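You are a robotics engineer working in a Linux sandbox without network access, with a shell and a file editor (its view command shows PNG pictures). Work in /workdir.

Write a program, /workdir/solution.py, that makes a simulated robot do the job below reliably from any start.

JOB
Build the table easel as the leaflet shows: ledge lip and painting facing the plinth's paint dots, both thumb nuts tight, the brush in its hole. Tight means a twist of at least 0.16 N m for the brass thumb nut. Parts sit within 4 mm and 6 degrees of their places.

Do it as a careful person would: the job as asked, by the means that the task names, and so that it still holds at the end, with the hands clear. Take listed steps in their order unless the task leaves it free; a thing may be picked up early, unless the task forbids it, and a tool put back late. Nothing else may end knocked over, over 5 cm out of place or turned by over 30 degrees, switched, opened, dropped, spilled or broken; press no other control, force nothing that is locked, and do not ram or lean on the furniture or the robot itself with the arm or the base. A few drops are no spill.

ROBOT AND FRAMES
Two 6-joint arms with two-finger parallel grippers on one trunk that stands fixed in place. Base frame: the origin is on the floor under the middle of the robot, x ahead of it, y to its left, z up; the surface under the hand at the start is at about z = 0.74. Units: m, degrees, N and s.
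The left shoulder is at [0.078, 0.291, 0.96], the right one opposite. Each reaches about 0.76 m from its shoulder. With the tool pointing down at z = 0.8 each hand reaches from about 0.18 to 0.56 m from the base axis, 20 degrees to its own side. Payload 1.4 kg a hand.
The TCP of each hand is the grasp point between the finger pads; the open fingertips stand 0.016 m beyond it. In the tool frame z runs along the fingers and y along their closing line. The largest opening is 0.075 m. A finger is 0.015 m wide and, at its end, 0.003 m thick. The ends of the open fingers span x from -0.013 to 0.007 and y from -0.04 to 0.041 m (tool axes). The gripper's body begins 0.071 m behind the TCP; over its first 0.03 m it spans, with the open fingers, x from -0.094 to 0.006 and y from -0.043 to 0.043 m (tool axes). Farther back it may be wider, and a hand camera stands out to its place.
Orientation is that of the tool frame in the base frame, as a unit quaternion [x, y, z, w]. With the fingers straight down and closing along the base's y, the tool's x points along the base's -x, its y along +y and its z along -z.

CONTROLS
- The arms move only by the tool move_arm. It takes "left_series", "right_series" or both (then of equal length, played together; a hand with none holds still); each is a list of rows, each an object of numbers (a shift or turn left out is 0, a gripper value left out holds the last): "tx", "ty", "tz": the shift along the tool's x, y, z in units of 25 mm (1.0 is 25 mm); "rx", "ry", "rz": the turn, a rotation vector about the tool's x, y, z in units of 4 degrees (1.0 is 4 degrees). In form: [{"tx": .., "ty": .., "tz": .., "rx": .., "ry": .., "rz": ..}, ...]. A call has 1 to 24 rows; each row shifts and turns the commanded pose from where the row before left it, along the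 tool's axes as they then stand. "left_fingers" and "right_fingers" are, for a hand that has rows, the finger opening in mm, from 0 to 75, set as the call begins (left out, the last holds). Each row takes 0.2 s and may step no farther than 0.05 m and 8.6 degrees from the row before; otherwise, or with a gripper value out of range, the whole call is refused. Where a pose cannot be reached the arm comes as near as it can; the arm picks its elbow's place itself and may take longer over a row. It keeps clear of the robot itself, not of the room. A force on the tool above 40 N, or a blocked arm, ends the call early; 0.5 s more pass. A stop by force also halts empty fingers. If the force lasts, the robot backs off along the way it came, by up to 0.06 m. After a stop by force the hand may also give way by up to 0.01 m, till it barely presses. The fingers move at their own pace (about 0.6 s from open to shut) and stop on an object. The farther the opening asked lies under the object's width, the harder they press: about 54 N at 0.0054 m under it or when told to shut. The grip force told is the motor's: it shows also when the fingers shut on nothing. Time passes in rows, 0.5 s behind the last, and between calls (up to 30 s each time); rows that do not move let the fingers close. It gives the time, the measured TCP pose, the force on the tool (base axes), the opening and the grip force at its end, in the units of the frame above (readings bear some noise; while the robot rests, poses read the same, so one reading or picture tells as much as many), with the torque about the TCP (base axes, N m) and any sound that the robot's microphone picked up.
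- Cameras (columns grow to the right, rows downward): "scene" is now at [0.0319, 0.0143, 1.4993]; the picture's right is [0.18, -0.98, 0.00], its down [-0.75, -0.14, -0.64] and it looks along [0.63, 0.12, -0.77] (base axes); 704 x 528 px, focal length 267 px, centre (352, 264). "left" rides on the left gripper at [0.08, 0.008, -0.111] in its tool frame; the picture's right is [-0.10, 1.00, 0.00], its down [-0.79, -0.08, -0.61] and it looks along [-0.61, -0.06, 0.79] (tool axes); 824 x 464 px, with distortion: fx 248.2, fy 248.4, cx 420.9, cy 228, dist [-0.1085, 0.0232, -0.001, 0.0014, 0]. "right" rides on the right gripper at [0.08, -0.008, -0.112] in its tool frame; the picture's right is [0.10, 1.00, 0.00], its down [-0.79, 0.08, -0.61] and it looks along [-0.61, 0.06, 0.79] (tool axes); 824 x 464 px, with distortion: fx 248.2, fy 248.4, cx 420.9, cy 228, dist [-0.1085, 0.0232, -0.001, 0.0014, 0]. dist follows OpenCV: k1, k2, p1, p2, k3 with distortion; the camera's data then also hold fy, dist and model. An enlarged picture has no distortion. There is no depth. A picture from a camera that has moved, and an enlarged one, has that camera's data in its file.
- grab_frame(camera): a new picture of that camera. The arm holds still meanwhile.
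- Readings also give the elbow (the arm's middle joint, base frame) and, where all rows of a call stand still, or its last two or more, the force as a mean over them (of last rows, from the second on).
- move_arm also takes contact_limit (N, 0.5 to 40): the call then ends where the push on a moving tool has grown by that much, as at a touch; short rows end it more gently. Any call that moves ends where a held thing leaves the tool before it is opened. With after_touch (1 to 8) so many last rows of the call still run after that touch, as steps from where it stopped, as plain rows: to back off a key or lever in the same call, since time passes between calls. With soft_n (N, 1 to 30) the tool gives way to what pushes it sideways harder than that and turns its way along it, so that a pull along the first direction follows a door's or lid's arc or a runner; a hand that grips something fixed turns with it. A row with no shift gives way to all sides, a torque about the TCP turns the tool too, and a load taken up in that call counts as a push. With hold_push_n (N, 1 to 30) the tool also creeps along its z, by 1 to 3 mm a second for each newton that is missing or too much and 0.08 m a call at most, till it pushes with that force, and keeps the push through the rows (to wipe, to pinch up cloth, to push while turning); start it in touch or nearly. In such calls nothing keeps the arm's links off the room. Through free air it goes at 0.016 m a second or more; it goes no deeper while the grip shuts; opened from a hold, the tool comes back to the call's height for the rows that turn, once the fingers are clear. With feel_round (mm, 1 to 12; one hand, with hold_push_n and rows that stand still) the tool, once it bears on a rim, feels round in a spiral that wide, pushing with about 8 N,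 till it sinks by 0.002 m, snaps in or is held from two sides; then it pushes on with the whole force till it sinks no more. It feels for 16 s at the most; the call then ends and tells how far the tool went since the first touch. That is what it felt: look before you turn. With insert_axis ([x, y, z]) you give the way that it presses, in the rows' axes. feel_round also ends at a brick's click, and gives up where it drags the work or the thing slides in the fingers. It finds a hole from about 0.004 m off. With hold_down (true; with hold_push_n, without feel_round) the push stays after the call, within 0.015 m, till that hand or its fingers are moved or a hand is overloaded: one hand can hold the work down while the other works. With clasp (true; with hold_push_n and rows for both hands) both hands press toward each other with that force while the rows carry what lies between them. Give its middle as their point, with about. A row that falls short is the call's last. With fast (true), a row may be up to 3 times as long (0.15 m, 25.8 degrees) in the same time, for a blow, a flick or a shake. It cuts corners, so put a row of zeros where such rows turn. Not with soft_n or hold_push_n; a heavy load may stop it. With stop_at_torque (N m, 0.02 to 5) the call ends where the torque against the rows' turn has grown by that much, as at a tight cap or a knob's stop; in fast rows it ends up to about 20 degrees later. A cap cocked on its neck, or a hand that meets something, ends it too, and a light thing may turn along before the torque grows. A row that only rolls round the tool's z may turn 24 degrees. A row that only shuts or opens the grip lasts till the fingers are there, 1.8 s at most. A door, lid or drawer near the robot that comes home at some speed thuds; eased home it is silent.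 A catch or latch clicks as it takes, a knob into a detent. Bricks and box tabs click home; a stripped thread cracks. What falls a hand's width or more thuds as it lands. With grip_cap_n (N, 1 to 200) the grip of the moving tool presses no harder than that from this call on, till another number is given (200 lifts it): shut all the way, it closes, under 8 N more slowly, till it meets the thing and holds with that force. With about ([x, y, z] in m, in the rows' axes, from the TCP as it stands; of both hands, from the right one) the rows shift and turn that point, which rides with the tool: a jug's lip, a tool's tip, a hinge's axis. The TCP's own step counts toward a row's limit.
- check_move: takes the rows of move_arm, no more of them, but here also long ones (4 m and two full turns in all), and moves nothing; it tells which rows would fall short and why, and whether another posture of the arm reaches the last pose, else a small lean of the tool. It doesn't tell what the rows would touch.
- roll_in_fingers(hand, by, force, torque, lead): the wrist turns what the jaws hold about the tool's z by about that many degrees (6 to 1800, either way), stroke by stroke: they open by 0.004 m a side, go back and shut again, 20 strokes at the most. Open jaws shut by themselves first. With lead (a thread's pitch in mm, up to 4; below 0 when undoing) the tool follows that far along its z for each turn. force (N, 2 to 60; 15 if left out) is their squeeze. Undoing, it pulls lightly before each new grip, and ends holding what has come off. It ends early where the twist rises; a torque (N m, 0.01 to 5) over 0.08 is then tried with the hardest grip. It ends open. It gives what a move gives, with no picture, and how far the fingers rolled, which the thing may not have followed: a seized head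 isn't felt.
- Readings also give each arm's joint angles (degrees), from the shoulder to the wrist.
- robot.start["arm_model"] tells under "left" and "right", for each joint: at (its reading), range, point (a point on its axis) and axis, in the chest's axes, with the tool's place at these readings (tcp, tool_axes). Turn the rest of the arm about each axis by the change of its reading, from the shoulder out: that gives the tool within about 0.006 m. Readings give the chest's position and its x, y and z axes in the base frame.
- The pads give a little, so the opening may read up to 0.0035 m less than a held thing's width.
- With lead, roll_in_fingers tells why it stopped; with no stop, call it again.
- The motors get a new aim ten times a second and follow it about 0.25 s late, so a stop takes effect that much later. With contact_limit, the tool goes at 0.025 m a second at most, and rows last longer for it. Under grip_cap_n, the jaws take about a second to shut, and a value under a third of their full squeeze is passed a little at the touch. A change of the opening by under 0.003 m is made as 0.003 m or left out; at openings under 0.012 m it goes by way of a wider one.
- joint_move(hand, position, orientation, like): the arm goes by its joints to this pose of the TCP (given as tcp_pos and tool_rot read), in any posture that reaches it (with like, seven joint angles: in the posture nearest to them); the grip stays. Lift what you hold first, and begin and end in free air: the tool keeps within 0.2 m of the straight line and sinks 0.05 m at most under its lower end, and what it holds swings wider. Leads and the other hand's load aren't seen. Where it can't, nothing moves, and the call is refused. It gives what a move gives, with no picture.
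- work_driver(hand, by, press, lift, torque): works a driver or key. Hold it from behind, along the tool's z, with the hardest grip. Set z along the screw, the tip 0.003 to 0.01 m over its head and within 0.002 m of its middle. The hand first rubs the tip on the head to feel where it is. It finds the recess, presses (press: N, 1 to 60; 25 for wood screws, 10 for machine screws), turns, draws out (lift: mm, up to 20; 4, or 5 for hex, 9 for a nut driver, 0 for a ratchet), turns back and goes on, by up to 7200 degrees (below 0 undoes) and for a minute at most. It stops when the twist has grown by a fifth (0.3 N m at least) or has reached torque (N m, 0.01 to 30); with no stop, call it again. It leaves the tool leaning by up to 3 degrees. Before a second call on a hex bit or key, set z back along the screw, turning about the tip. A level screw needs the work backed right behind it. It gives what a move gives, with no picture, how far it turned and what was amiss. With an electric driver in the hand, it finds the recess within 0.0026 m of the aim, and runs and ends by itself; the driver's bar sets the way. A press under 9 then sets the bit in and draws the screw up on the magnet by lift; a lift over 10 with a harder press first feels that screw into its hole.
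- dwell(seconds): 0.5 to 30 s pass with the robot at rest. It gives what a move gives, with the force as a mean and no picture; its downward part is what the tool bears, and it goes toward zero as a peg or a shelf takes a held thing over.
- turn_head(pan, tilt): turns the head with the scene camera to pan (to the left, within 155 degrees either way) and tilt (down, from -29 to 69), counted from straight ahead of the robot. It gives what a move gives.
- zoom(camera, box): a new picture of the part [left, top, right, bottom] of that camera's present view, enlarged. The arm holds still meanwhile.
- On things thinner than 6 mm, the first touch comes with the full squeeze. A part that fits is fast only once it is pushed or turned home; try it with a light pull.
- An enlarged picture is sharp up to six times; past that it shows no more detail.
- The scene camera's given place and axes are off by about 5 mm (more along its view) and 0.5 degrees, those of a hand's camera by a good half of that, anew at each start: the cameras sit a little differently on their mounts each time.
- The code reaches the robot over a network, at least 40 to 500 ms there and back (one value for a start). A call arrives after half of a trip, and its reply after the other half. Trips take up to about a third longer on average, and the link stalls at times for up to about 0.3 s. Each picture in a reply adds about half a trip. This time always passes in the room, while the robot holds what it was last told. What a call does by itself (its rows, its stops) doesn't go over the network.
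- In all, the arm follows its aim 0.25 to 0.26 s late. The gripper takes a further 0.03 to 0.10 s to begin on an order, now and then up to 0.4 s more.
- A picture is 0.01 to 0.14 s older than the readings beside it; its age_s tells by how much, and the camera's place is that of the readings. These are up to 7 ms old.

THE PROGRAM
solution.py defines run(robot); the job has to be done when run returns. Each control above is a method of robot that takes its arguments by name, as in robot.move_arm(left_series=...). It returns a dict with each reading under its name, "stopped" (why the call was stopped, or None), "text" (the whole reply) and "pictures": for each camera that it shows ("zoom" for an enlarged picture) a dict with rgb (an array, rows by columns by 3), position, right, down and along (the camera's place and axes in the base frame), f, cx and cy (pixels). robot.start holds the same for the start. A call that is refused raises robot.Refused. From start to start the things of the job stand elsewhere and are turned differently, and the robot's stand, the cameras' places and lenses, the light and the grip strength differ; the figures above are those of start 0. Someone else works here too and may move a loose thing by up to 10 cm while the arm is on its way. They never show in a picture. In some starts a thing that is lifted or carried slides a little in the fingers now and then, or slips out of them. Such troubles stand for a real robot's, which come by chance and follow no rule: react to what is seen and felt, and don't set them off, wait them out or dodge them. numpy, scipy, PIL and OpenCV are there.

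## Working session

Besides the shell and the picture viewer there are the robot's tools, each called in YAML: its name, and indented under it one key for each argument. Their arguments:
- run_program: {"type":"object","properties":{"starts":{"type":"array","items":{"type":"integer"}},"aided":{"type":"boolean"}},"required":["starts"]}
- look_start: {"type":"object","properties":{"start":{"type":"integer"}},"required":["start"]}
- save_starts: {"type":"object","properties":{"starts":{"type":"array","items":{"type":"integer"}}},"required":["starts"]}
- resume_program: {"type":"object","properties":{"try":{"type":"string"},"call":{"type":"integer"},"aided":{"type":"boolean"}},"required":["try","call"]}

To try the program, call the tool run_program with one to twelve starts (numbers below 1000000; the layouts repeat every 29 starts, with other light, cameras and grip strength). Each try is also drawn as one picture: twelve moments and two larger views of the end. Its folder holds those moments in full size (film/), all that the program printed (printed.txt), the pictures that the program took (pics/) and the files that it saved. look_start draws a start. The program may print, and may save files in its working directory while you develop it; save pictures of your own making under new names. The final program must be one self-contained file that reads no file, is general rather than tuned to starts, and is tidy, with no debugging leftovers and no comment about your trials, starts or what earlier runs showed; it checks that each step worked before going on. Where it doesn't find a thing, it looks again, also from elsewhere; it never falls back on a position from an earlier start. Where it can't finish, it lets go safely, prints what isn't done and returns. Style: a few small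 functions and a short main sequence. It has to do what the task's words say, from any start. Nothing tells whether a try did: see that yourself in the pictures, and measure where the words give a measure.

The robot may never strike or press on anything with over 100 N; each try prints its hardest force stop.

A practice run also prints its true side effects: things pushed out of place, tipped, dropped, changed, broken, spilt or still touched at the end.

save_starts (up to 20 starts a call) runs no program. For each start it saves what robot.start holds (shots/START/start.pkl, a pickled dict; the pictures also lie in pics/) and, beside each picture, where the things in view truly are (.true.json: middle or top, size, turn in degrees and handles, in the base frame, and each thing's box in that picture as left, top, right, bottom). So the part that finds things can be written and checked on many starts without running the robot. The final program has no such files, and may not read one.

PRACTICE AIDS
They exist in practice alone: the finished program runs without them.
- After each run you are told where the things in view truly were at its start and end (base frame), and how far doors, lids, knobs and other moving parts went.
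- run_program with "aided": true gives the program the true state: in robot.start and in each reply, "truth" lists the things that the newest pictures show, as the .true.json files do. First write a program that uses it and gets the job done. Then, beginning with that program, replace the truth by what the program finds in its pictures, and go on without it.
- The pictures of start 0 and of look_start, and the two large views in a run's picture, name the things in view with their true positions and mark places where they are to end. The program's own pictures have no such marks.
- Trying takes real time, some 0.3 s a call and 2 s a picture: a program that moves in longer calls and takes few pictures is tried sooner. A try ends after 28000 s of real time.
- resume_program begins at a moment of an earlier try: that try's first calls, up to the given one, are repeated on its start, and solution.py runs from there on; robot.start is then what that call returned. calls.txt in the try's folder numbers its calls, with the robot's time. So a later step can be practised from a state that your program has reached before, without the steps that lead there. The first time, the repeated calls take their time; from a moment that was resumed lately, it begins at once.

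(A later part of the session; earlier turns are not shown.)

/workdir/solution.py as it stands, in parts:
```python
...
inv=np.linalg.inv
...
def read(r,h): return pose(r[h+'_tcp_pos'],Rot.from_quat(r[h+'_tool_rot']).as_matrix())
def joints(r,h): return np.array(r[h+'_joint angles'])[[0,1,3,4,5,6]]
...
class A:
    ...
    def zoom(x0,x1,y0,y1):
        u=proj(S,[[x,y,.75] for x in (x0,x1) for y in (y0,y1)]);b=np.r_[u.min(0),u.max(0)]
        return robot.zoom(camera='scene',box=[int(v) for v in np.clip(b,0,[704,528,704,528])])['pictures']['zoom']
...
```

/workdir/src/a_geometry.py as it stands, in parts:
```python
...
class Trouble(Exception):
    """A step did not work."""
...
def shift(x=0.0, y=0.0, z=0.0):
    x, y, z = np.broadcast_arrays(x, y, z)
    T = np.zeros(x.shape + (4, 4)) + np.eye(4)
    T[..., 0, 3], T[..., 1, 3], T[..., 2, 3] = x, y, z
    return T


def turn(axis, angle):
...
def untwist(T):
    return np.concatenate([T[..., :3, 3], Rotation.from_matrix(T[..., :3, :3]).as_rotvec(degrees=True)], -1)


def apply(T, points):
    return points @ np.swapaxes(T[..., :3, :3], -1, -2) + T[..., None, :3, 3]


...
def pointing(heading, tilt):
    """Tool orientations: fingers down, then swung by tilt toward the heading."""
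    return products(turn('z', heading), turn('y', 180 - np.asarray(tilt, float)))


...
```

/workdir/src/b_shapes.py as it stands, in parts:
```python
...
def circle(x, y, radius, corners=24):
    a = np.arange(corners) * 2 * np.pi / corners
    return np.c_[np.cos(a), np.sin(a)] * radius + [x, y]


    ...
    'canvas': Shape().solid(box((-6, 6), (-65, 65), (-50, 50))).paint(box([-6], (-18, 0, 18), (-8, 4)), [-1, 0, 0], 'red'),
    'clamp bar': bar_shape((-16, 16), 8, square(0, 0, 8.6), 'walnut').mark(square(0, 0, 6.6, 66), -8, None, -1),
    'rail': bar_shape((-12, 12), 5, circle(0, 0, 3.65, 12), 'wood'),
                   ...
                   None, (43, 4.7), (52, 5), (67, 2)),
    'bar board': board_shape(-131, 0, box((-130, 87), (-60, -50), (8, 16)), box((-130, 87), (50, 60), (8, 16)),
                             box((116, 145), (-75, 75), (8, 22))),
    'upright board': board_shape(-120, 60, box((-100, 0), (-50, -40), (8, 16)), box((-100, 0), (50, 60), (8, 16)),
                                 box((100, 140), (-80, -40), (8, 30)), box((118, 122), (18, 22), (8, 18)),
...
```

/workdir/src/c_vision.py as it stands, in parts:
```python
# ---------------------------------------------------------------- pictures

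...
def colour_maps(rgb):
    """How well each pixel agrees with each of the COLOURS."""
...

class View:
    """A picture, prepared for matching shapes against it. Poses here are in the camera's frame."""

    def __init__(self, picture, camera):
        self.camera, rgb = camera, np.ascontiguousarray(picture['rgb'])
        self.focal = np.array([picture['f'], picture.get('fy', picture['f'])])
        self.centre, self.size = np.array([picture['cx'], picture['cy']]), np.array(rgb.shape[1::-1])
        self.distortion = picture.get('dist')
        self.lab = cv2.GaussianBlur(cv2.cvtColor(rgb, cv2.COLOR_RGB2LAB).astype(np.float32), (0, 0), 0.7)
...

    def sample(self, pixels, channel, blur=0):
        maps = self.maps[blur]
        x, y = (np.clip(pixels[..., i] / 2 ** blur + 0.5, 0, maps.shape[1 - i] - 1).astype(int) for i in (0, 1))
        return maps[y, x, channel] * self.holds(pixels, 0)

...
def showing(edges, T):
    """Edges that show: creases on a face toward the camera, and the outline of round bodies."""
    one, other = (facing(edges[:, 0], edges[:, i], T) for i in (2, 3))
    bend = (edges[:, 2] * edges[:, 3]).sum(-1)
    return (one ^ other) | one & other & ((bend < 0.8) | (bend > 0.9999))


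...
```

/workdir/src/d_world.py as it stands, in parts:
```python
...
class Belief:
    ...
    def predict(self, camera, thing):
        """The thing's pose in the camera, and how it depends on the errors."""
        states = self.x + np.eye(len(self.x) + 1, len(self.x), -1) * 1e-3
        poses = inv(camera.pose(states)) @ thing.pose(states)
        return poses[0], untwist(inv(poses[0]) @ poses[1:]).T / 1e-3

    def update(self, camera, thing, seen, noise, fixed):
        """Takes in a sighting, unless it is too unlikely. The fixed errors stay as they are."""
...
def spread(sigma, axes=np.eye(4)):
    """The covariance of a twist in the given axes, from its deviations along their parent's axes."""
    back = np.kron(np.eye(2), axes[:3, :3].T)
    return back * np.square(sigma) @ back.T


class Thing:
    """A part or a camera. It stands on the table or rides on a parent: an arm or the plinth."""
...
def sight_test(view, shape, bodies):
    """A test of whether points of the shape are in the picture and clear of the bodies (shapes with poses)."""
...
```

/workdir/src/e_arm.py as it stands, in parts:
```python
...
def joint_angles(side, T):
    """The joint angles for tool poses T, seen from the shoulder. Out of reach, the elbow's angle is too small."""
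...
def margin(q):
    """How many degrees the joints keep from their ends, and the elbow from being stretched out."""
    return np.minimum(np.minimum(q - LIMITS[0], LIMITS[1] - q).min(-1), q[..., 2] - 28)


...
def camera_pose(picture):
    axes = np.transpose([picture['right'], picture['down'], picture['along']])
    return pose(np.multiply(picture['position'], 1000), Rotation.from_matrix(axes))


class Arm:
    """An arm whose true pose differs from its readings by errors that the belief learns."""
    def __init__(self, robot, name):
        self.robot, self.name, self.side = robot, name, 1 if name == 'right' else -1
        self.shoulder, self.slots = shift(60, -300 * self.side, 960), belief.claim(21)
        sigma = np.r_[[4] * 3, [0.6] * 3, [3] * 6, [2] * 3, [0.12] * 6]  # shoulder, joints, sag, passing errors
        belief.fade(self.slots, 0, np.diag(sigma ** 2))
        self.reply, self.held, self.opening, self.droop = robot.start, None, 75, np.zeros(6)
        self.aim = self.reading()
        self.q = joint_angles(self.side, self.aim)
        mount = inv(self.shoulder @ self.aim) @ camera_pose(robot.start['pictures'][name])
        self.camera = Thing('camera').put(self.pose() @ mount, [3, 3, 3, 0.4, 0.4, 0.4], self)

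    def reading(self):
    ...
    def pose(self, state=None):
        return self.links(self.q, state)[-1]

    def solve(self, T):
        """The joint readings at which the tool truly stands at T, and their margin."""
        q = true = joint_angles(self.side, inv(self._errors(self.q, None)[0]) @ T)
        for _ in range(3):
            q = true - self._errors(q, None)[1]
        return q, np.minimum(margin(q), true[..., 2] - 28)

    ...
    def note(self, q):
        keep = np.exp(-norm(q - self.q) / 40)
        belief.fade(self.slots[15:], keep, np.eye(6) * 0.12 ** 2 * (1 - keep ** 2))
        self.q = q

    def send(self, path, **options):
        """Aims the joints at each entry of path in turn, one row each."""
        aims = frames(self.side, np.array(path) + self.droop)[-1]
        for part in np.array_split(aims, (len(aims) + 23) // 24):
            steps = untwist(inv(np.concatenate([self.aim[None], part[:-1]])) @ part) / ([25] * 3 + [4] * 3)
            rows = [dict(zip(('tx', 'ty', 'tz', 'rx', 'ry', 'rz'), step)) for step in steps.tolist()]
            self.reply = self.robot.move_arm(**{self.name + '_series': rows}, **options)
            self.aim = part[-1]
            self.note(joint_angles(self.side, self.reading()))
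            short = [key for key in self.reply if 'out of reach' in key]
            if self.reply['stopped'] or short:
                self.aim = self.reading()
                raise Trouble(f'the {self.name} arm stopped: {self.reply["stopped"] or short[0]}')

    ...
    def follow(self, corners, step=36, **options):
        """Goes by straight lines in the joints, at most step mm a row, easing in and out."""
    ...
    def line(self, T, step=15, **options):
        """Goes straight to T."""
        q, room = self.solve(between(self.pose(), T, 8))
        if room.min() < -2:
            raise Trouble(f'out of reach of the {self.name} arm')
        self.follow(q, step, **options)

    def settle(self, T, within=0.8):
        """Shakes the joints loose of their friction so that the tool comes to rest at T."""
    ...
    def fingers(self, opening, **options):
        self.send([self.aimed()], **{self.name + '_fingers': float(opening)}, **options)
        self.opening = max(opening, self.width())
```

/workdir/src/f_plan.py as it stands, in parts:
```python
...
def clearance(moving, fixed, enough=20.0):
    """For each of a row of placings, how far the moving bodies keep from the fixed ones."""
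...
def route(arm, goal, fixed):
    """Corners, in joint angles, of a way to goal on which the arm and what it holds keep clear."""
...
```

```bash
cd /workdir/src; python3 - <<'E'
s=open('c_vision.py').read()
i=s.index("class View:");j=s.index("    def sample(")
s=s[:i]+'''class Lens:
    """Where points in a camera's frame fall in its picture."""

    def __init__(self, picture):
        self.focal = np.array([picture['f'], picture.get('fy', picture['f'])])
        self.centre, self.size = np.array([picture['cx'], picture['cy']]), np.array(picture['rgb'].shape[1::-1])
        self.distortion = picture.get('dist')

    def pixels(self, points):
        depth = np.maximum(points[..., 2], 1)
        x, y = points[..., 0] / depth, points[..., 1] / depth
        if self.distortion is not None:
            k1, k2, p1, p2 = self.distortion[:4]
            r = x * x + y * y
            gain = 1 + k1 * r + k2 * r * r
            x, y = x * gain + 2 * p1 * x * y + p2 * (r + 2 * x * x), y * gain + p1 * (r + 2 * y * y) + 2 * p2 * x * y
        return np.stack([x, y], -1) * self.focal + self.centre

    def holds(self, pixels, border=3):
        return ((pixels > border) & (pixels < self.size - 1 - border)).all(-1)

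    def box(self, points, border):
        """A part of the picture, of the picture's proportions, that holds the points."""
        pixels = np.clip(self.pixels(points), 0, self.size)
        low, high = pixels.min(0) - border, pixels.max(0) + border
        half = self.size / 2 * np.clip(((high - low) / self.size).max(), 1 / 6, 1)
        middle = np.clip((low + high) / 2, half, self.size - half)
        return np.r_[middle - half, middle + half].round().astype(int).tolist()


class View(Lens):
    """A picture, prepared for matching shapes against it. Poses here are in the camera's frame."""

    def __init__(self, picture, camera):
        super().__init__(picture)
        self.camera, rgb = camera, np.ascontiguousarray(picture['rgb'])
        self.lab = cv2.GaussianBlur(cv2.cvtColor(rgb, cv2.COLOR_RGB2LAB).astype(np.float32), (0, 0), 0.7)
        gx, gy = (cv2.Sobel(self.lab, -1, i, 1 - i, scale=1 / 8) for i in (1, 0))
        xx, yy, xy = (np.einsum('ijk,ijk->ij', a, b) for a, b in ((gx, gx), (gy, gy), (gx, gy)))
        strength = xx + yy + 6 ** 2
        self.maps = [np.dstack([(yy - xx) / strength, -2 * xy / strength, *colour_maps(rgb)])]
        for _ in range(5):
            self.maps.append(cv2.pyrDown(self.maps[-1]) * np.float32([1.5] * 2 + [1] * len(COLOURS)))

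'''+s[j:]
open('c_vision.py','w').write(s)
s=open('e_arm.py').read()
s=s.replace("""        mount = inv(self.shoulder @ self.aim) @ camera_pose(robot.start['pictures'][name])
        self.camera = Thing('camera').put(self.pose() @ mount, [3, 3, 3, 0.4, 0.4, 0.4], self)
""","""        self.mount = inv(self.shoulder @ self.aim) @ camera_pose(robot.start['pictures'][name])
        self.camera = Thing(name).put(self.pose() @ self.mount, [3, 3, 3, 0.4, 0.4, 0.4], self)
""")
open('e_arm.py','w').write(s)
E
cat > g_bench.py <<'E'
# ---------------------------------------------------------------- looking

PARTS = ['canvas', 'brush', 'clamp bar', 'ledge', 'rail', 'upright', 'upright', 'spacer', 'spacer', 'nut', 'nut']
PARK = {'left': shift(280, 480, 1120) @ pointing(35, 65)[0], 'right': shift(300, -360, 1120) @ pointing(-10, 65)[0]}
IN_HAND = np.array([2.5, 0.4, 2.5, 0.8, 3, 0.8])  # how a held part may lie, in the tool's axes
NUDGED = np.array([1.0, 1.0, 0, 0, 0, 0.4])


def flat(T, height):
    return shift(T[0, 3], T[1, 3], height) @ turn('z', yaw(T))


class Bench:
    """The robot, the things before it, and the ways of looking at them."""

    def __init__(self, robot):
        self.robot, self.arms = robot, [Arm(robot, 'left'), Arm(robot, 'right')]
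        self.lenses = {name: Lens(picture) for name, picture in robot.start['pictures'].items()}
        self.head = Thing('scene').put(camera_pose(robot.start['pictures']['scene']), [5, 5, 8, 0.5, 0.5, 0.5])
        self.plinth, self.parts = Thing('plinth'), [Thing(kind) for kind in PARTS]
        self.things = [self.plinth, Thing('deck').put(UP, np.zeros(6))] + self.parts

    def bodies(self, *but):
        """The shapes and poses of all that is known, but for the given things and arms."""
        things = [(t.shape, t.pose()) for t in self.things if t.base is not None and t not in but]
        return things + [body for arm in self.arms if arm not in but for body in arm.bodies(arm.q)]

    def screens(self, thing):
        """What may hide the thing from a camera, each with a margin."""
        return [(shape, T, 12 if shape in LINKS else 1 if shape in SHAPES.values() else 2.5)
                for shape, T in self.bodies(thing) if shape is not SHAPES['room']]

    def look(self, camera, *things, points=None):
        """A new picture, enlarged to show the things or the points."""
        if things:
            points = np.vstack([apply(thing.pose(), thing.shape.points) for thing in things])
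        if points is None:
            picture = self.robot.grab_frame(camera=camera.kind)['pictures'][camera.kind]
        else:
            lens, points = self.lenses[camera.kind], apply(inv(camera.pose()), points)
            box = lens.box(points, 8 + 10 * lens.focal[0] / np.median(abs(points[:, 2])))
            picture = self.robot.zoom(camera=camera.kind, box=box)['pictures']['zoom']
        arm = camera.parent
        if arm:
            arm.note(joint_angles(arm.side, inv(arm.shoulder) @ camera_pose(picture) @ inv(arm.mount)))
        return View(picture, camera)

    def observe(self, thing, view, enough=0.5, tries=2):
        """Corrects the belief by where the thing shows in the view. Only the plinth calibrates the robot."""
        robot = np.concatenate([self.head.slots] + [np.r_[arm.slots[:15], arm.camera.slots] for arm in self.arms])
        expected, H = belief.predict(view.camera, thing)
        doubt, screens, best = H @ belief.P @ H.T + spread([0.3] * 6), self.screens(thing), (0,)
        for _ in range(tries):
            best = max(best, sighting(view, thing, expected, doubt, screens), key=lambda seen: seen[0])
            if best[0] > enough + 0.25:
                break
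        return best[0] > enough and belief.update(view.camera, thing, *best[1:], [] if thing is self.plinth else robot)

    def go(self, arm, q, **options):
        arm.follow(route(arm, q, self.bodies(arm, arm.held)), 24 if arm.held else 36, **options)

    def park(self, *arms):
        for arm in arms:
            q = arm.solve(PARK[arm.name])[0]
            if abs(q - arm.q).max() > 8:
                self.go(arm, q)

    def tiles(self):
        return [self.look(self.head, points=box((170, 790), (y - 240, y + 240), [TABLE + 20]))
                for y in (-340, -80, 180, 460)]

    def find(self, things, views):
        for thing in things:
            search(thing, views, (480, 50), 620, self.screens(thing))

    def survey(self):
        """Finds the plinth, the parts and what else stands on the table."""
        self.park(*self.arms)
        views = self.tiles()
        self.find([self.plinth], views)
        if self.plinth.base is None:
            raise Trouble('the plinth was not found')
        self.plinth.put(flat(self.plinth.pose(), TABLE + 26), [20, 20, 0, 0, 0, 3])
        self.observe(self.plinth, self.look(self.head, self.plinth))
        self.things.append(Thing('room').put(flat(self.plinth.pose(), TABLE), np.zeros(6)))
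        self.find(self.parts[:7], views)
        whole, (canvas, brush) = self.look(self.head), self.parts[:2]
        for kind, anchor, sigma in (('bar board', canvas, (4, 4, 2)), ('upright board', brush, (4, 4, 5)),
                                    ('leaflet', self.plinth, (25, 40, 8))):
            if anchor.base is not None:
                T = flat(anchor.pose(), TABLE) @ shift(295 * (kind == 'leaflet'))
                T[:3, :3] = (anchor if anchor is canvas else self.plinth).pose()[:3, :3]
                self.things.append(Thing(kind).put(flat(T, TABLE), [*sigma[:2], 0, 0, 0, sigma[2]]))
                self.observe(self.things[-1], whole, 0.45, 4)
        self.find(self.parts[7:], views)

    def viewpoints(self, arm, target, count):
        """Joint angles, far apart from each other, from which the hand's camera sees the target from a safe height."""
        tools = (shift(*(target + rng.uniform([-220, -240, 130], [40, 240, 250], (3000, 3))).T)
                 @ turn('z', rng.uniform(-130, 130, 3000)) @ turn('y', rng.uniform(130, 200, 3000))
                 @ turn('x', rng.uniform(-20, 20, 3000)))
        q, room = arm.solve(tools)
        x, y, z = apply(inv(tools @ arm.mount), target[None])[:, 0].T
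        q = q[(room > 8) & (abs(x) < 0.7 * z) & (y < -0.1 * z) & (y > -0.55 * z) & (z < 380)][:200]
        q = q[clearance(arm.bodies(q), self.bodies(arm), 60.0) > 55]
        chosen = list(q[np.argsort(abs(q[:, 5]))[:1]])
        while len(chosen) < min(count, len(q)):
            chosen.append(q[norm((q[:, None] - chosen) * [1, 1, 1, 1, 1, 0.4], axis=-1).min(1).argmax()])
        return sorted(chosen, key=lambda joints: joints[5])

    def calibrate(self, arm):
        """Learns the arm's errors from pictures of the plinth."""
        arm.fingers(75)
        good = 0
        for q in self.viewpoints(arm, self.plinth.pose()[:3, 3], 8):
            self.go(arm, q)
            arm.send([q])
            good += self.observe(self.plinth, self.look(arm.camera), 0.6, 10)
        self.park(arm)
        if good < 4:
            raise Trouble(f'the {arm.name} hand could not be calibrated')


E
cat > z_debug.py <<'E'

# ======== DEBUG ========
import pickle, time, os, sys, traceback
np.set_printoptions(precision=1, suppress=True, linewidth=200)
LOG = open('log.txt', 'w', buffering=1); ST = dict(calls=0, t=0, pics=0, truth=None, n=0)
def log(*a): print('[%d %.0fs]' % (ST['calls'], ST['t']), *a, file=LOG)
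class Spy:
    def __init__(s, r): s.r = r; s.start = r.start; s.Refused = r.Refused
    def __getattr__(s, n):
        def f(**k):
            out = getattr(s.r, n)(**k); ST['calls'] += 1; ST['t'] = out.get('time_s', ST['t'])
            if out.get('pictures'): ST['pic'] = list(out['pictures'].values())[0]; ST['truth'] = out.get('truth')
            odd = {a: b for a, b in out.items() if not a.startswith(('left_', 'right_', 'chest', 'head', 'left joints', 'right joints')) and a not in ('text', 'time_s', 'pictures', 'truth', 'stopped') and n == 'move_arm'}
            if odd or out.get('stopped'): log('   REPLY', n, out.get('stopped'), odd)
            return out
        return f
_vi = View.__init__
def _v(self, picture, camera):
    _vi(self, picture, camera); self.im = picture['rgb'].copy(); ST['pics'] += 1; self.no = ST['pics']; self.pic = picture
View.__init__ = _v
_sg = sighting
def sighting(view, thing, T, cov, bodies):
    out = _sg(view, thing, T, cov, bodies); ST.setdefault('sg', []).append((out, view, T, bodies)); return out
def _draw(view, thing, T, bodies, col):
    e = thing.shape.edges[showing(thing.shape.edges, T)]; e = e[sight_test(view, thing.shape, bodies)(T, e[:, 0])]
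    for x, y in view.pixels(apply(T, e[:, 0])): cv2.circle(view.im, (int(x * 16), int(y * 16)), 12, col, -1, cv2.LINE_AA, 4)
    cv2.imwrite('v%03d.jpg' % view.no, view.im[..., ::-1])
def _data(view, thing, out, bodies):
    here = inv(view.camera.pose())
    with open('fits.pkl', 'ab') as f: pickle.dump((view.no, thing.kind, view.camera.kind, out, {k: v for k, v in view.pic.items() if k != 'rgb'}, view.camera.parent.q if view.camera.parent else None, thing.parent is not None and thing.parent is view.camera.parent, view.camera.pose(), thing.pose()), f)
_ob = Bench.observe
def _o(self, thing, view, *a, **k):
    ST['sg'] = []; before = thing.pose(); ok = _ob(self, thing, view, *a, **k)
    out, _, T, bodies = max(ST['sg'], key=lambda s: s[0][0]); d = untwist(inv(T) @ out[1])
    d = np.r_[before[:3, :3] @ d[:3], before[:3, :3] @ d[3:]]
    log('  obs', thing.kind, view.camera.kind, 'v%d' % view.no, 'OK' if ok else 'FAIL', '%.2f' % out[0], d, 'sd', np.sqrt(np.diag(out[2])).clip(0, 99), '->', thing.pose()[:3, 3])
    if not ok: _draw(view, thing, T, bodies, (0, 255, 255))
    _draw(view, thing, out[1], bodies, (255, 0, 255) if ok else (255, 0, 0)); _data(view, thing, out, bodies); return ok
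Bench.observe = _o
_se = search
def search(thing, views, centre, reach, bodies, *a, **k):
    ST['sg'] = []; sc = _se(thing, views, centre, reach, bodies, *a, **k)
    log('  search', thing.kind, views[0].camera.kind, 'v%d' % views[0].no, '%.2f' % sc, None if thing.base is None else untwist(thing.pose()))
    if thing.base is not None:
        for v in views: _draw(v, thing, inv(v.camera.pose()) @ thing.pose(), bodies, (255, 0, 255))
    return sc
_st = Arm.settle
def _s(self, T, *a, **k):
    c = ST['calls']; r = _st(self, T, *a, **k); log('  settle', ST['calls'] - c, (self.pose() - T)[:3, 3], untwist(inv(T) @ self.pose())[3:], 'droop', self.droop); return r
Arm.settle = _s
def save(bench, name):
    th = lambda t: None if t is None else t.name if isinstance(t, Arm) else bench.things.index(t)
    S = dict(x=belief.x, P=belief.P, things=[(t.kind, t.slots, t.base, th(t.parent), {k: v for k, v in vars(t).items() if k not in ('kind', 'slots', 'base', 'parent', 'shape')}) for t in bench.things], head=(bench.head.slots, bench.head.base), lenses={k: vars(v) for k, v in bench.lenses.items()},
             arms=[{**{k: v for k, v in vars(a).items() if k not in ('robot', 'camera', 'held')}, 'cam': (a.camera.slots, a.camera.base), 'held': th(a.held)} for a in bench.arms], calls=ST['calls'],
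             extra={k: v for k, v in vars(bench).items() if isinstance(v, (np.ndarray, float, int))})
    pickle.dump(S, open(name + '.state', 'wb')); log('SAVED', name)
def restore(cls, robot, path):
    S = pickle.load(open(path, 'rb')); b = cls.__new__(cls); b.robot = robot; belief.x, belief.P = S['x'], S['P']; ST['calls'] = S['calls']; vars(b).update(S['extra'])
    def mk(kind, slots, base, parent=None):
        t = Thing.__new__(Thing); t.kind, t.shape, t.slots, t.base, t.parent = kind, SHAPES.get(kind), slots, base, parent; return t
    b.things = [mk(*t[:3]) for t in S['things']]; b.head = mk('scene', *S['head']); b.arms = []; b.lenses = {}
    for k, v in S['lenses'].items(): b.lenses[k] = Lens.__new__(Lens); vars(b.lenses[k]).update(v)
    for d in S['arms']:
        a = Arm.__new__(Arm); vars(a).update(d); a.robot = robot; a.camera = mk(a.name, *d['cam'], a); a.held = None if d['held'] is None else b.things[d['held']]; b.arms.append(a)
    for t, d in zip(b.things, S['things']): t.parent = None if d[3] is None else b.arms[d[3] == 'right'] if isinstance(d[3], str) else b.things[d[3]]; vars(t).update(d[4])
    b.plinth, b.parts = b.things[0], b.things[2:2 + len(PARTS)]
    return b
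E
cat > ../dev/build.sh <<'E'
#!/bin/bash
cd /workdir/src; cat [a-y]_*.py z_debug.py ${1:+../dev/$1} > ../solution.py; python3 -m py_compile ../solution.py && wc -l ../solution.py
E
chmod +x ../dev/build.sh
cat > ../dev/e1.py <<'E'
def run(robot):
    robot=Spy(robot);t0=time.process_time()
    try:
        b=Bench(robot);b.survey();log('cpu',time.process_time()-t0)
        for a in b.arms: b.calibrate(a);log(a.name,belief.x[a.slots],belief.x[a.camera.slots])
        log('head',belief.x[b.head.slots],b.plinth.pose()[:3,3]);save(b,'cal');log('cpu',time.process_time()-t0)
        a=b.arms[1]
        for k in range(3):
            T=shift(b.plinth.pose()[0,3]-40+30*k,b.plinth.pose()[1,3]-60,860+20*k)@pointing(40*k,25+10*k)[0]
            b.go(a,a.solve(T)[0]);log('go',(a.pose()-T)[:3,3]);a.settle(T)
            T=shift(z=-25)@T;a.line(T,5);log('line',(a.pose()-T)[:3,3]);a.settle(T)
            b.observe(b.plinth,b.look(a.camera,b.plinth))
    except Exception: log(traceback.format_exc());print('EXC')
E
../dev/build.sh e1.py
```

```text
1075 ../solution.py
```

run_program:
  starts: [0,6,15]

```text
start 0: the program ran to its end; ended at 51 s after 34 calls; force stops 0; side effects: none; picture: runs/008_start0/film.png
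truly, at the start (base frame, m): easel upright middle [0.368, -0.175, 0.764], turned -134.0 degrees; square spacer middle [0.298, 0.166, 0.752], turned 79.0 degrees; easel upright middle [0.428, -0.177, 0.764], turned -134.0 degrees; square spacer middle [0.48, -0.169, 0.76], turned -75.0 degrees; easel ledge middle [0.352, 0.435, 0.766], turned -90.0 degrees; painted canvas middle [0.579, 0.435, 0.798], turned -90.0 degrees; grooved clamp bar middle [0.433, 0.435, 0.764], turned -90.0 degrees; top rail middle [0.503, 0.435, 0.761], turned -90.0 degrees; chubby brush middle [0.566, -0.239, 0.815], turned -92.0 degrees; brass thumb nut middle [0.337, 0.046, 0.747], turned -134.0 degrees; brass thumb nut middle [0.602, -0.174, 0.755], turned -7.0 degrees; easel plinth middle [0.475, 0.145, 0.753], turned -90.0 degrees; upright board middle [0.448, -0.175, 0.755], turned -92.0 degrees; ledge board middle [0.448, 0.435, 0.751], turned -90.0 degrees
truly, at the end (base frame, m): easel upright middle [0.368, -0.175, 0.764], turned -134.0 degrees; square spacer middle [0.298, 0.166, 0.752], turned 79.0 degrees; easel upright middle [0.428, -0.177, 0.764], turned -134.0 degrees; square spacer middle [0.48, -0.169, 0.76], turned -75.0 degrees; easel ledge middle [0.352, 0.435, 0.766], turned -90.0 degrees; painted canvas middle [0.579, 0.435, 0.798], turned -90.0 degrees; grooved clamp bar middle [0.433, 0.435, 0.764], turned -90.0 degrees; top rail middle [0.503, 0.435, 0.761], turned -90.0 degrees; chubby brush middle [0.566, -0.239, 0.815], turned -92.0 degrees; brass thumb nut middle [0.337, 0.046, 0.747], turned -134.0 degrees; brass thumb nut middle [0.602, -0.174, 0.755], turned -7.0 degrees; ledge board middle [0.448, 0.435, 0.751], turned -90.0 degrees
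EXC

start 6: the program ran to its end; ended at 40 s after 22 calls; force stops 0; side effects: none; picture: runs/008_start6/film.png
truly, at the start (base frame, m): easel upright middle [0.325, -0.208, 0.764], turned -101.0 degrees; square spacer middle [0.623, -0.35, 0.752], turned 97.0 degrees; easel upright middle [0.385, -0.208, 0.764], turned -101.0 degrees; square spacer middle [0.429, -0.21, 0.76], turned 51.0 degrees; easel ledge middle [0.3, 0.382, 0.766], turned -94.0 degrees; painted canvas middle [0.526, 0.366, 0.798], turned -94.0 degrees; grooved clamp bar middle [0.367, 0.389, 0.764], turned 85.0 degrees; top rail middle [0.45, 0.371, 0.761], turned -94.0 degrees; chubby brush middle [0.525, -0.265, 0.815], turned -90.0 degrees; brass thumb nut middle [0.554, -0.032, 0.747], turned 63.0 degrees; brass thumb nut middle [0.572, -0.283, 0.752], turned -97.0 degrees; ledge board middle [0.395, 0.375, 0.751], turned -94.0 degrees; upright board middle [0.405, -0.205, 0.755], turned -90.0 degrees; easel plinth middle [0.425, 0.095, 0.753], turned -90.0 degrees
truly, at the end (base frame, m): easel upright middle [0.325, -0.208, 0.764], turned -101.0 degrees; square spacer middle [0.623, -0.35, 0.752], turned 97.0 degrees; easel upright middle [0.385, -0.208, 0.764], turned -101.0 degrees; square spacer middle [0.429, -0.21, 0.76], turned 51.0 degrees; easel ledge middle [0.3, 0.382, 0.766], turned -94.0 degrees; painted canvas middle [0.526, 0.366, 0.798], turned -94.0 degrees; grooved clamp bar middle [0.367, 0.389, 0.764], turned 85.0 degrees; top rail middle [0.45, 0.371, 0.761], turned -94.0 degrees; chubby brush middle [0.525, -0.265, 0.815], turned -90.0 degrees; brass thumb nut middle [0.554, -0.032, 0.747], turned 63.0 degrees; brass thumb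 nut middle [0.572, -0.283, 0.752], turned -97.0 degrees; easel plinth middle [0.425, 0.095, 0.753], turned -90.0 degrees; ledge board middle [0.395, 0.375, 0.751], turned -94.0 degrees; upright board middle [0.405, -0.205, 0.755], turned -90.0 degrees
EXC

start 15: the program ran to its end; ended at 57 s after 34 calls; force stops 0; side effects: none; picture: runs/008_start15/film.png
truly, at the start (base frame, m): easel upright middle [0.375, -0.258, 0.764], turned -80.0 degrees; square spacer middle [0.336, -0.154, 0.76], turned -88.0 degrees; easel upright middle [0.435, -0.258, 0.764], turned -80.0 degrees; square spacer middle [0.491, -0.312, 0.76], turned -105.0 degrees; easel ledge middle [0.355, 0.344, 0.766], turned -93.0 degrees; painted canvas middle [0.582, 0.331, 0.798], turned -93.0 degrees; grooved clamp bar middle [0.436, 0.369, 0.764], turned -103.0 degrees; top rail middle [0.506, 0.335, 0.761], turned -93.0 degrees; chubby brush middle [0.575, -0.315, 0.815], turned -90.0 degrees; brass thumb nut middle [0.48, -0.109, 0.747], turned 41.0 degrees; brass thumb nut middle [0.661, -0.29, 0.747], turned 60.0 degrees; easel plinth middle [0.475, 0.045, 0.753], turned -90.0 degrees; upright board middle [0.455, -0.255, 0.755], turned -90.0 degrees; ledge board middle [0.451, 0.338, 0.751], turned -93.0 degrees
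truly, at the end (base frame, m): easel upright middle [0.375, -0.258, 0.764], turned -80.0 degrees; square spacer middle [0.336, -0.154, 0.76], turned -88.0 degrees; easel upright middle [0.435, -0.258, 0.764], turned -80.0 degrees; square spacer middle [0.491, -0.312, 0.76], turned -105.0 degrees; easel ledge middle [0.355, 0.344, 0.766], turned -93.0 degrees; painted canvas middle [0.582, 0.331, 0.798], turned -93.0 degrees; grooved clamp bar middle [0.436, 0.369, 0.764], turned -103.0 degrees; top rail middle [0.506, 0.335, 0.761], turned -93.0 degrees; chubby brush middle [0.575, -0.315, 0.815], turned -90.0 degrees; brass thumb nut middle [0.48, -0.109, 0.747], turned 41.0 degrees; brass thumb nut middle [0.661, -0.29, 0.747], turned 60.0 degrees; upright board middle [0.455, -0.255, 0.755], turned -90.0 degrees; ledge board middle [0.451, 0.338, 0.751], turned -93.0 degrees
EXC
```

```bash
cd /workdir; ls; ls runs | tail -20; for s in 0 6 15; do echo "== $s"; tail -30 runs/008_start$s/log.txt; done
```

```text
__pycache__
dev
pics
runs
shots
solution.py
src
start0
004_start0
005_start1
005_start4
005_start6
006_start0
007_start11
007_start13
007_start14
007_start15
007_start18
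007_start19
007_start2
007_start3
007_start5
007_start6
007_start7
007_start8
008_start0
008_start15
008_start6
== 0
[7 6s]   search brush scene v1 0.81 [ 571.3 -235.3  815.5    0.1   -0.4  167.4]
[7 6s]   search clamp bar scene v1 0.95 [434.3 440.  763.6   0.3  -0.1   0.5]
[7 6s]   search ledge scene v1 0.83 [363.2 438.3 763.6   0.1   3.5   0.3]
[7 6s]   search rail scene v1 0.93 [503.9 440.1 761.5   0.3  -1.    0.5]
[7 6s]   search upright scene v1 0.77 [ 372.5 -168.7  763.5   90.7   -2.    -0.6]
[7 6s]   search upright scene v1 0.85 [ 433.3 -173.   762.5   93.    -1.     0.5]
[8 6s]   obs bar board scene v6 OK 0.73 [0.  1.6 1.6 0.2 0.  0.1] sd [2.8 2.7 4.  0.7 0.8 0.4] -> [579.4 439.9 740. ]
[8 6s]   obs upright board scene v6 OK 0.81 [-2.   4.8  1.3 -0.1  0.1 -2.1] sd [2.2 1.1 2.9 1.  0.7 0.3] -> [ 570.9 -236.3  740. ]
[8 6s]   obs leaflet scene v6 OK 0.73 [ 65.4 -47.6   2.9   0.5   0.1 -15.5] sd [3.4 2.1 3.3 0.5 1.3 0.8] -> [834.6 101.5 740. ]
[8 6s]   search spacer scene v1 0.98 [ 485.9 -165.6  756.3   -0.7   -1.8   15.5]
[8 6s]   search spacer scene v1 0.79 [299.2 168.1 755.9  -0.8   0.8 168.9]
[8 6s]   search nut scene v1 0.78 [ 610.2 -170.7  750.    -8.5   -1.7  172.3]
[8 6s]   search nut scene v1 0.75 [341.9  49.4 749.6  19.3 -17.9 -80.4]
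[8 6s] cpu 7.21795875
[12 21s]   obs plinth left v7 FAIL 0.00 [ 0.  0.  0.  0.  0. -0.] sd [32.6 30.8 27.3  3.8  5.3  3.8] -> [476.5 146.4 766. ]
[15 25s]   obs plinth left v8 FAIL 0.00 [ 0.  0.  0.  0. -0. -0.] sd [31.7 37.6 32.7  4.4  4.5  4.3] -> [476.5 146.4 766. ]
[18 29s]   obs plinth left v9 FAIL 0.00 [ 0. -0.  0. -0. -0. -0.] sd [34.6 30.2 31.   3.2  5.7  4.3] -> [476.5 146.4 766. ]
[21 32s]   obs plinth left v10 FAIL 0.00 [ 0.  0.  0.  0. -0. -0.] sd [33.7 29.3 38.1  3.1  5.4  4.3] -> [476.5 146.4 766. ]
[24 36s]   obs plinth left v11 FAIL 0.00 [-0.  0.  0. -0.  0.  0.] sd [36.7 30.  33.7  3.1  5.5  4.3] -> [476.5 146.4 766. ]
[27 39s]   obs plinth left v12 FAIL 0.00 [ 0. -0.  0. -0.  0.  0.] sd [27.2 38.6 41.9  4.8  4.1  4.2] -> [476.5 146.4 766. ]
[30 44s]   obs plinth left v13 FAIL 0.00 [-0. -0.  0.  0.  0. -0.] sd [36.9 30.5 31.3  3.2  5.5  4.3] -> [476.5 146.4 766. ]
[33 47s]   obs plinth left v14 FAIL 0.00 [ 0.  0.  0. -0.  0.  0.] sd [27.1 34.4 29.5  4.8  4.7  3.9] -> [476.5 146.4 766. ]
[34 51s] Traceback (most recent call last):
  File "solution.py", line 1067, in run
    for a in b.arms: b.calibrate(a);log(a.name,belief.x[a.slots],belief.x[a.camera.slots])
                     ~~~~~~~~~~~^^^
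  File "solution.py", line 993, in calibrate
    raise Trouble(f'the {arm.name} hand could not be calibrated')
<run_path>.Trouble: the left hand could not be calibrated

== 6
[8 6s]   obs bar board scene v6 OK 0.80 [ 0.8  2.1  1.4  0.1 -0.   0.3] sd [2.  2.2 3.4 0.7 0.8 0.4] -> [531.1 362.9 740. ]
[8 6s]   obs upright board scene v6 OK 0.85 [-2.7  5.2  2.1 -0.2 -0.  -0.1] sd [2.  1.2 2.8 0.9 0.7 0.3] -> [ 532.7 -269.1  740. ]
[8 6s]   obs leaflet scene v6 OK 0.77 [ 44.6 -36.1   4.1   0.    0.1  -3.4] sd [2.4 2.  2.4 0.9 0.9 1.2] -> [769.8  56.  740. ]
[8 6s]   search spacer scene v1 0.97 [ 438.6 -212.9  755.9   -1.2   -3.   143.1]
[8 6s]   search spacer scene v1 0.91 [ 627.6 -350.1  755.8    1.5   -0.5 -172.4]
[8 6s]   search nut scene v1 0.74 [559.5 -32.9 750.1   0.3  -2.1 109.7]
[8 6s]   search nut scene v1 0.55 [674.  -50.8 750.  -16.7  -7.1 119.8]
[8 6s] cpu 6.916345794
[12 23s]   obs plinth left v7 FAIL 0.00 [ 0. -0.  0. -0. -0. -0.] sd [36.9 27.1 30.   3.1  5.8  3.8] -> [430.3  89.7 766. ]
[15 27s]   obs plinth left v8 FAIL 0.00 [ 0.  0.  0. -0. -0.  0.] sd [34.3 29.7 29.5  3.6  5.4  4.3] -> [430.3  89.7 766. ]
[18 31s]   obs plinth left v9 FAIL 0.00 [ 0.  0.  0.  0. -0.  0.] sd [27.9 36.9 28.7  5.   4.1  4.1] -> [430.3  89.7 766. ]
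[21 37s]   obs plinth left v10 FAIL 0.00 [-0. -0.  0. -0. -0. -0.] sd [39.5 29.  31.5  3.1  5.4  4.3] -> [430.3  89.7 766. ]
[22 39s]    REPLY move_arm None {'left hand out of reach, approached as far as the arm can': "row 6 (row 6: the arm would meet the robot's body; short by 0.011 m and 3.0 degrees)"}
[22 39s] Traceback (most recent call last):
  File "solution.py", line 1067, in run
    for a in b.arms: b.calibrate(a);log(a.name,belief.x[a.slots],belief.x[a.camera.slots])
                     ~~~~~~~~~~~^^^
  File "solution.py", line 988, in calibrate
    self.go(arm, q)
    ~~~~~~~^^^^^^^^
  File "solution.py", line 932, in go
    arm.follow(route(arm, q, self.bodies(arm, arm.held)), 24 if arm.held else 36, **options)
    ~~~~~~~~~~^^^^^^^^^^^^^^^^^^^^^^^^^^^^^^^^^^^^^^^^^^^^^^^^^^^^^^^^^^^^^^^^^^^^^^^^^^^^^^
  File "solution.py", line 727, in follow
    self.send(np.transpose([np.interp(marks, way, joint) for joint in fine.T]), **options)
    ~~~~~~~~~^^^^^^^^^^^^^^^^^^^^^^^^^^^^^^^^^^^^^^^^^^^^^^^^^^^^^^^^^^^^^^^^^^^^^^^^^^^^^
  File "solution.py", line 713, in send
    raise Trouble(f'the {self.name} arm stopped: {self.reply["stopped"] or short[0]}')
<run_path>.Trouble: the left arm stopped: left hand out of reach, approached as far as the arm can

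== 15
[7 6s]   search brush scene v1 0.71 [ 576.9 -311.5  815.5   -0.2    0.3  175. ]
[7 6s]   search clamp bar scene v1 0.93 [434.4 372.8 763.8  -0.7   0.3 166.8]
[7 6s]   search ledge scene v1 0.70 [363.5 345.6 764.4  -0.3   3.6  -3.3]
[7 6s]   search rail scene v1 0.71 [504.5 339.1 761.4   0.4  -3.9  -2.8]
[7 6s]   search upright scene v1 0.80 [ 435.9 -253.7  763.    92.5    0.2    2.3]
[7 6s]   search upright scene v1 0.81 [ 375.2 -251.1  763.8   90.8   -0.6    1.2]
[8 6s]   obs bar board scene v6 OK 0.76 [-0.   0.4  0.  -0.   0.   0.4] sd [2.2 1.9 3.3 0.7 0.7 0.3] -> [580.4 335.5 740. ]
[8 6s]   obs upright board scene v6 OK 0.84 [-1.9  3.3  0.6 -0.1  0.2 -0. ] sd [2.2 1.4 2.8 0.7 0.6 0.3] -> [ 576.3 -311.7  740. ]
[8 6s]   obs leaflet scene v6 OK 0.67 [ 20.  -25.7   1.7  -0.    0.2  -3. ] sd [2.6 1.8 2.8 1.  1.1 1.1] -> [789.9  24.9 740. ]
[8 6s]   search spacer scene v1 0.98 [ 494.1 -309.3  756.    -1.7    0.2  165.4]
[8 6s]   search spacer scene v1 0.97 [ 337.9 -151.1  756.2    1.9   -0.8 -177.2]
[8 6s]   search nut scene v1 0.71 [ 660.3 -284.3  749.9   -0.3   -1.9  -17.2]
[8 6s]   search nut scene v1 0.69 [ 479.3 -104.6  750.     1.1   -1.1   92.2]
[8 6s] cpu 7.144679193
[12 23s]   obs plinth left v7 FAIL 0.00 [ 0. -0.  0. -0.  0. -0.] sd [36.1 28.5 31.8  3.2  5.8  3.7] -> [474.8  48.7 766. ]
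[15 27s]   obs plinth left v8 FAIL 0.00 [ 0.  0.  0. -0.  0.  0.] sd [38.8 32.6 34.   3.3  5.7  4.1] -> [474.8  48.7 766. ]
[18 30s]   obs plinth left v9 FAIL 0.00 [ 0. -0.  0.  0. -0. -0.] sd [28.3 40.5 35.8  5.   3.8  4.2] -> [474.8  48.7 766. ]
[21 36s]   obs plinth left v10 FAIL 0.00 [ 0.  0.  0. -0. -0.  0.] sd [37.  30.9 36.3  3.4  5.3  4.3] -> [474.8  48.7 766. ]
[24 40s]   obs plinth left v11 FAIL 0.00 [ 0.  0.  0.  0.  0. -0.] sd [38.1 33.4 45.6  3.4  5.2  4.3] -> [474.8  48.7 766. ]
[27 44s]   obs plinth left v12 FAIL 0.00 [ 0. -0.  0.  0.  0. -0.] sd [35.8 29.2 33.1  3.3  5.6  4.3] -> [474.8  48.7 766. ]
[30 49s]   obs plinth left v13 FAIL 0.00 [ 0. -0. -0.  0. -0. -0.] sd [27.4 36.5 33.7  5.2  4.4  4.1] -> [474.8  48.7 766. ]
[33 52s]   obs plinth left v14 FAIL 0.00 [0. 0. 0. 0. 0. 0.] sd [25.6 38.9 32.6  5.4  3.8  4. ] -> [474.8  48.7 766. ]
[34 57s] Traceback (most recent call last):
  File "solution.py", line 1067, in run
    for a in b.arms: b.calibrate(a);log(a.name,belief.x[a.slots],belief.x[a.camera.slots])
                     ~~~~~~~~~~~^^^
  File "solution.py", line 993, in calibrate
    raise Trouble(f'the {arm.name} hand could not be calibrated')
<run_path>.Trouble: the left hand could not be calibrated
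```

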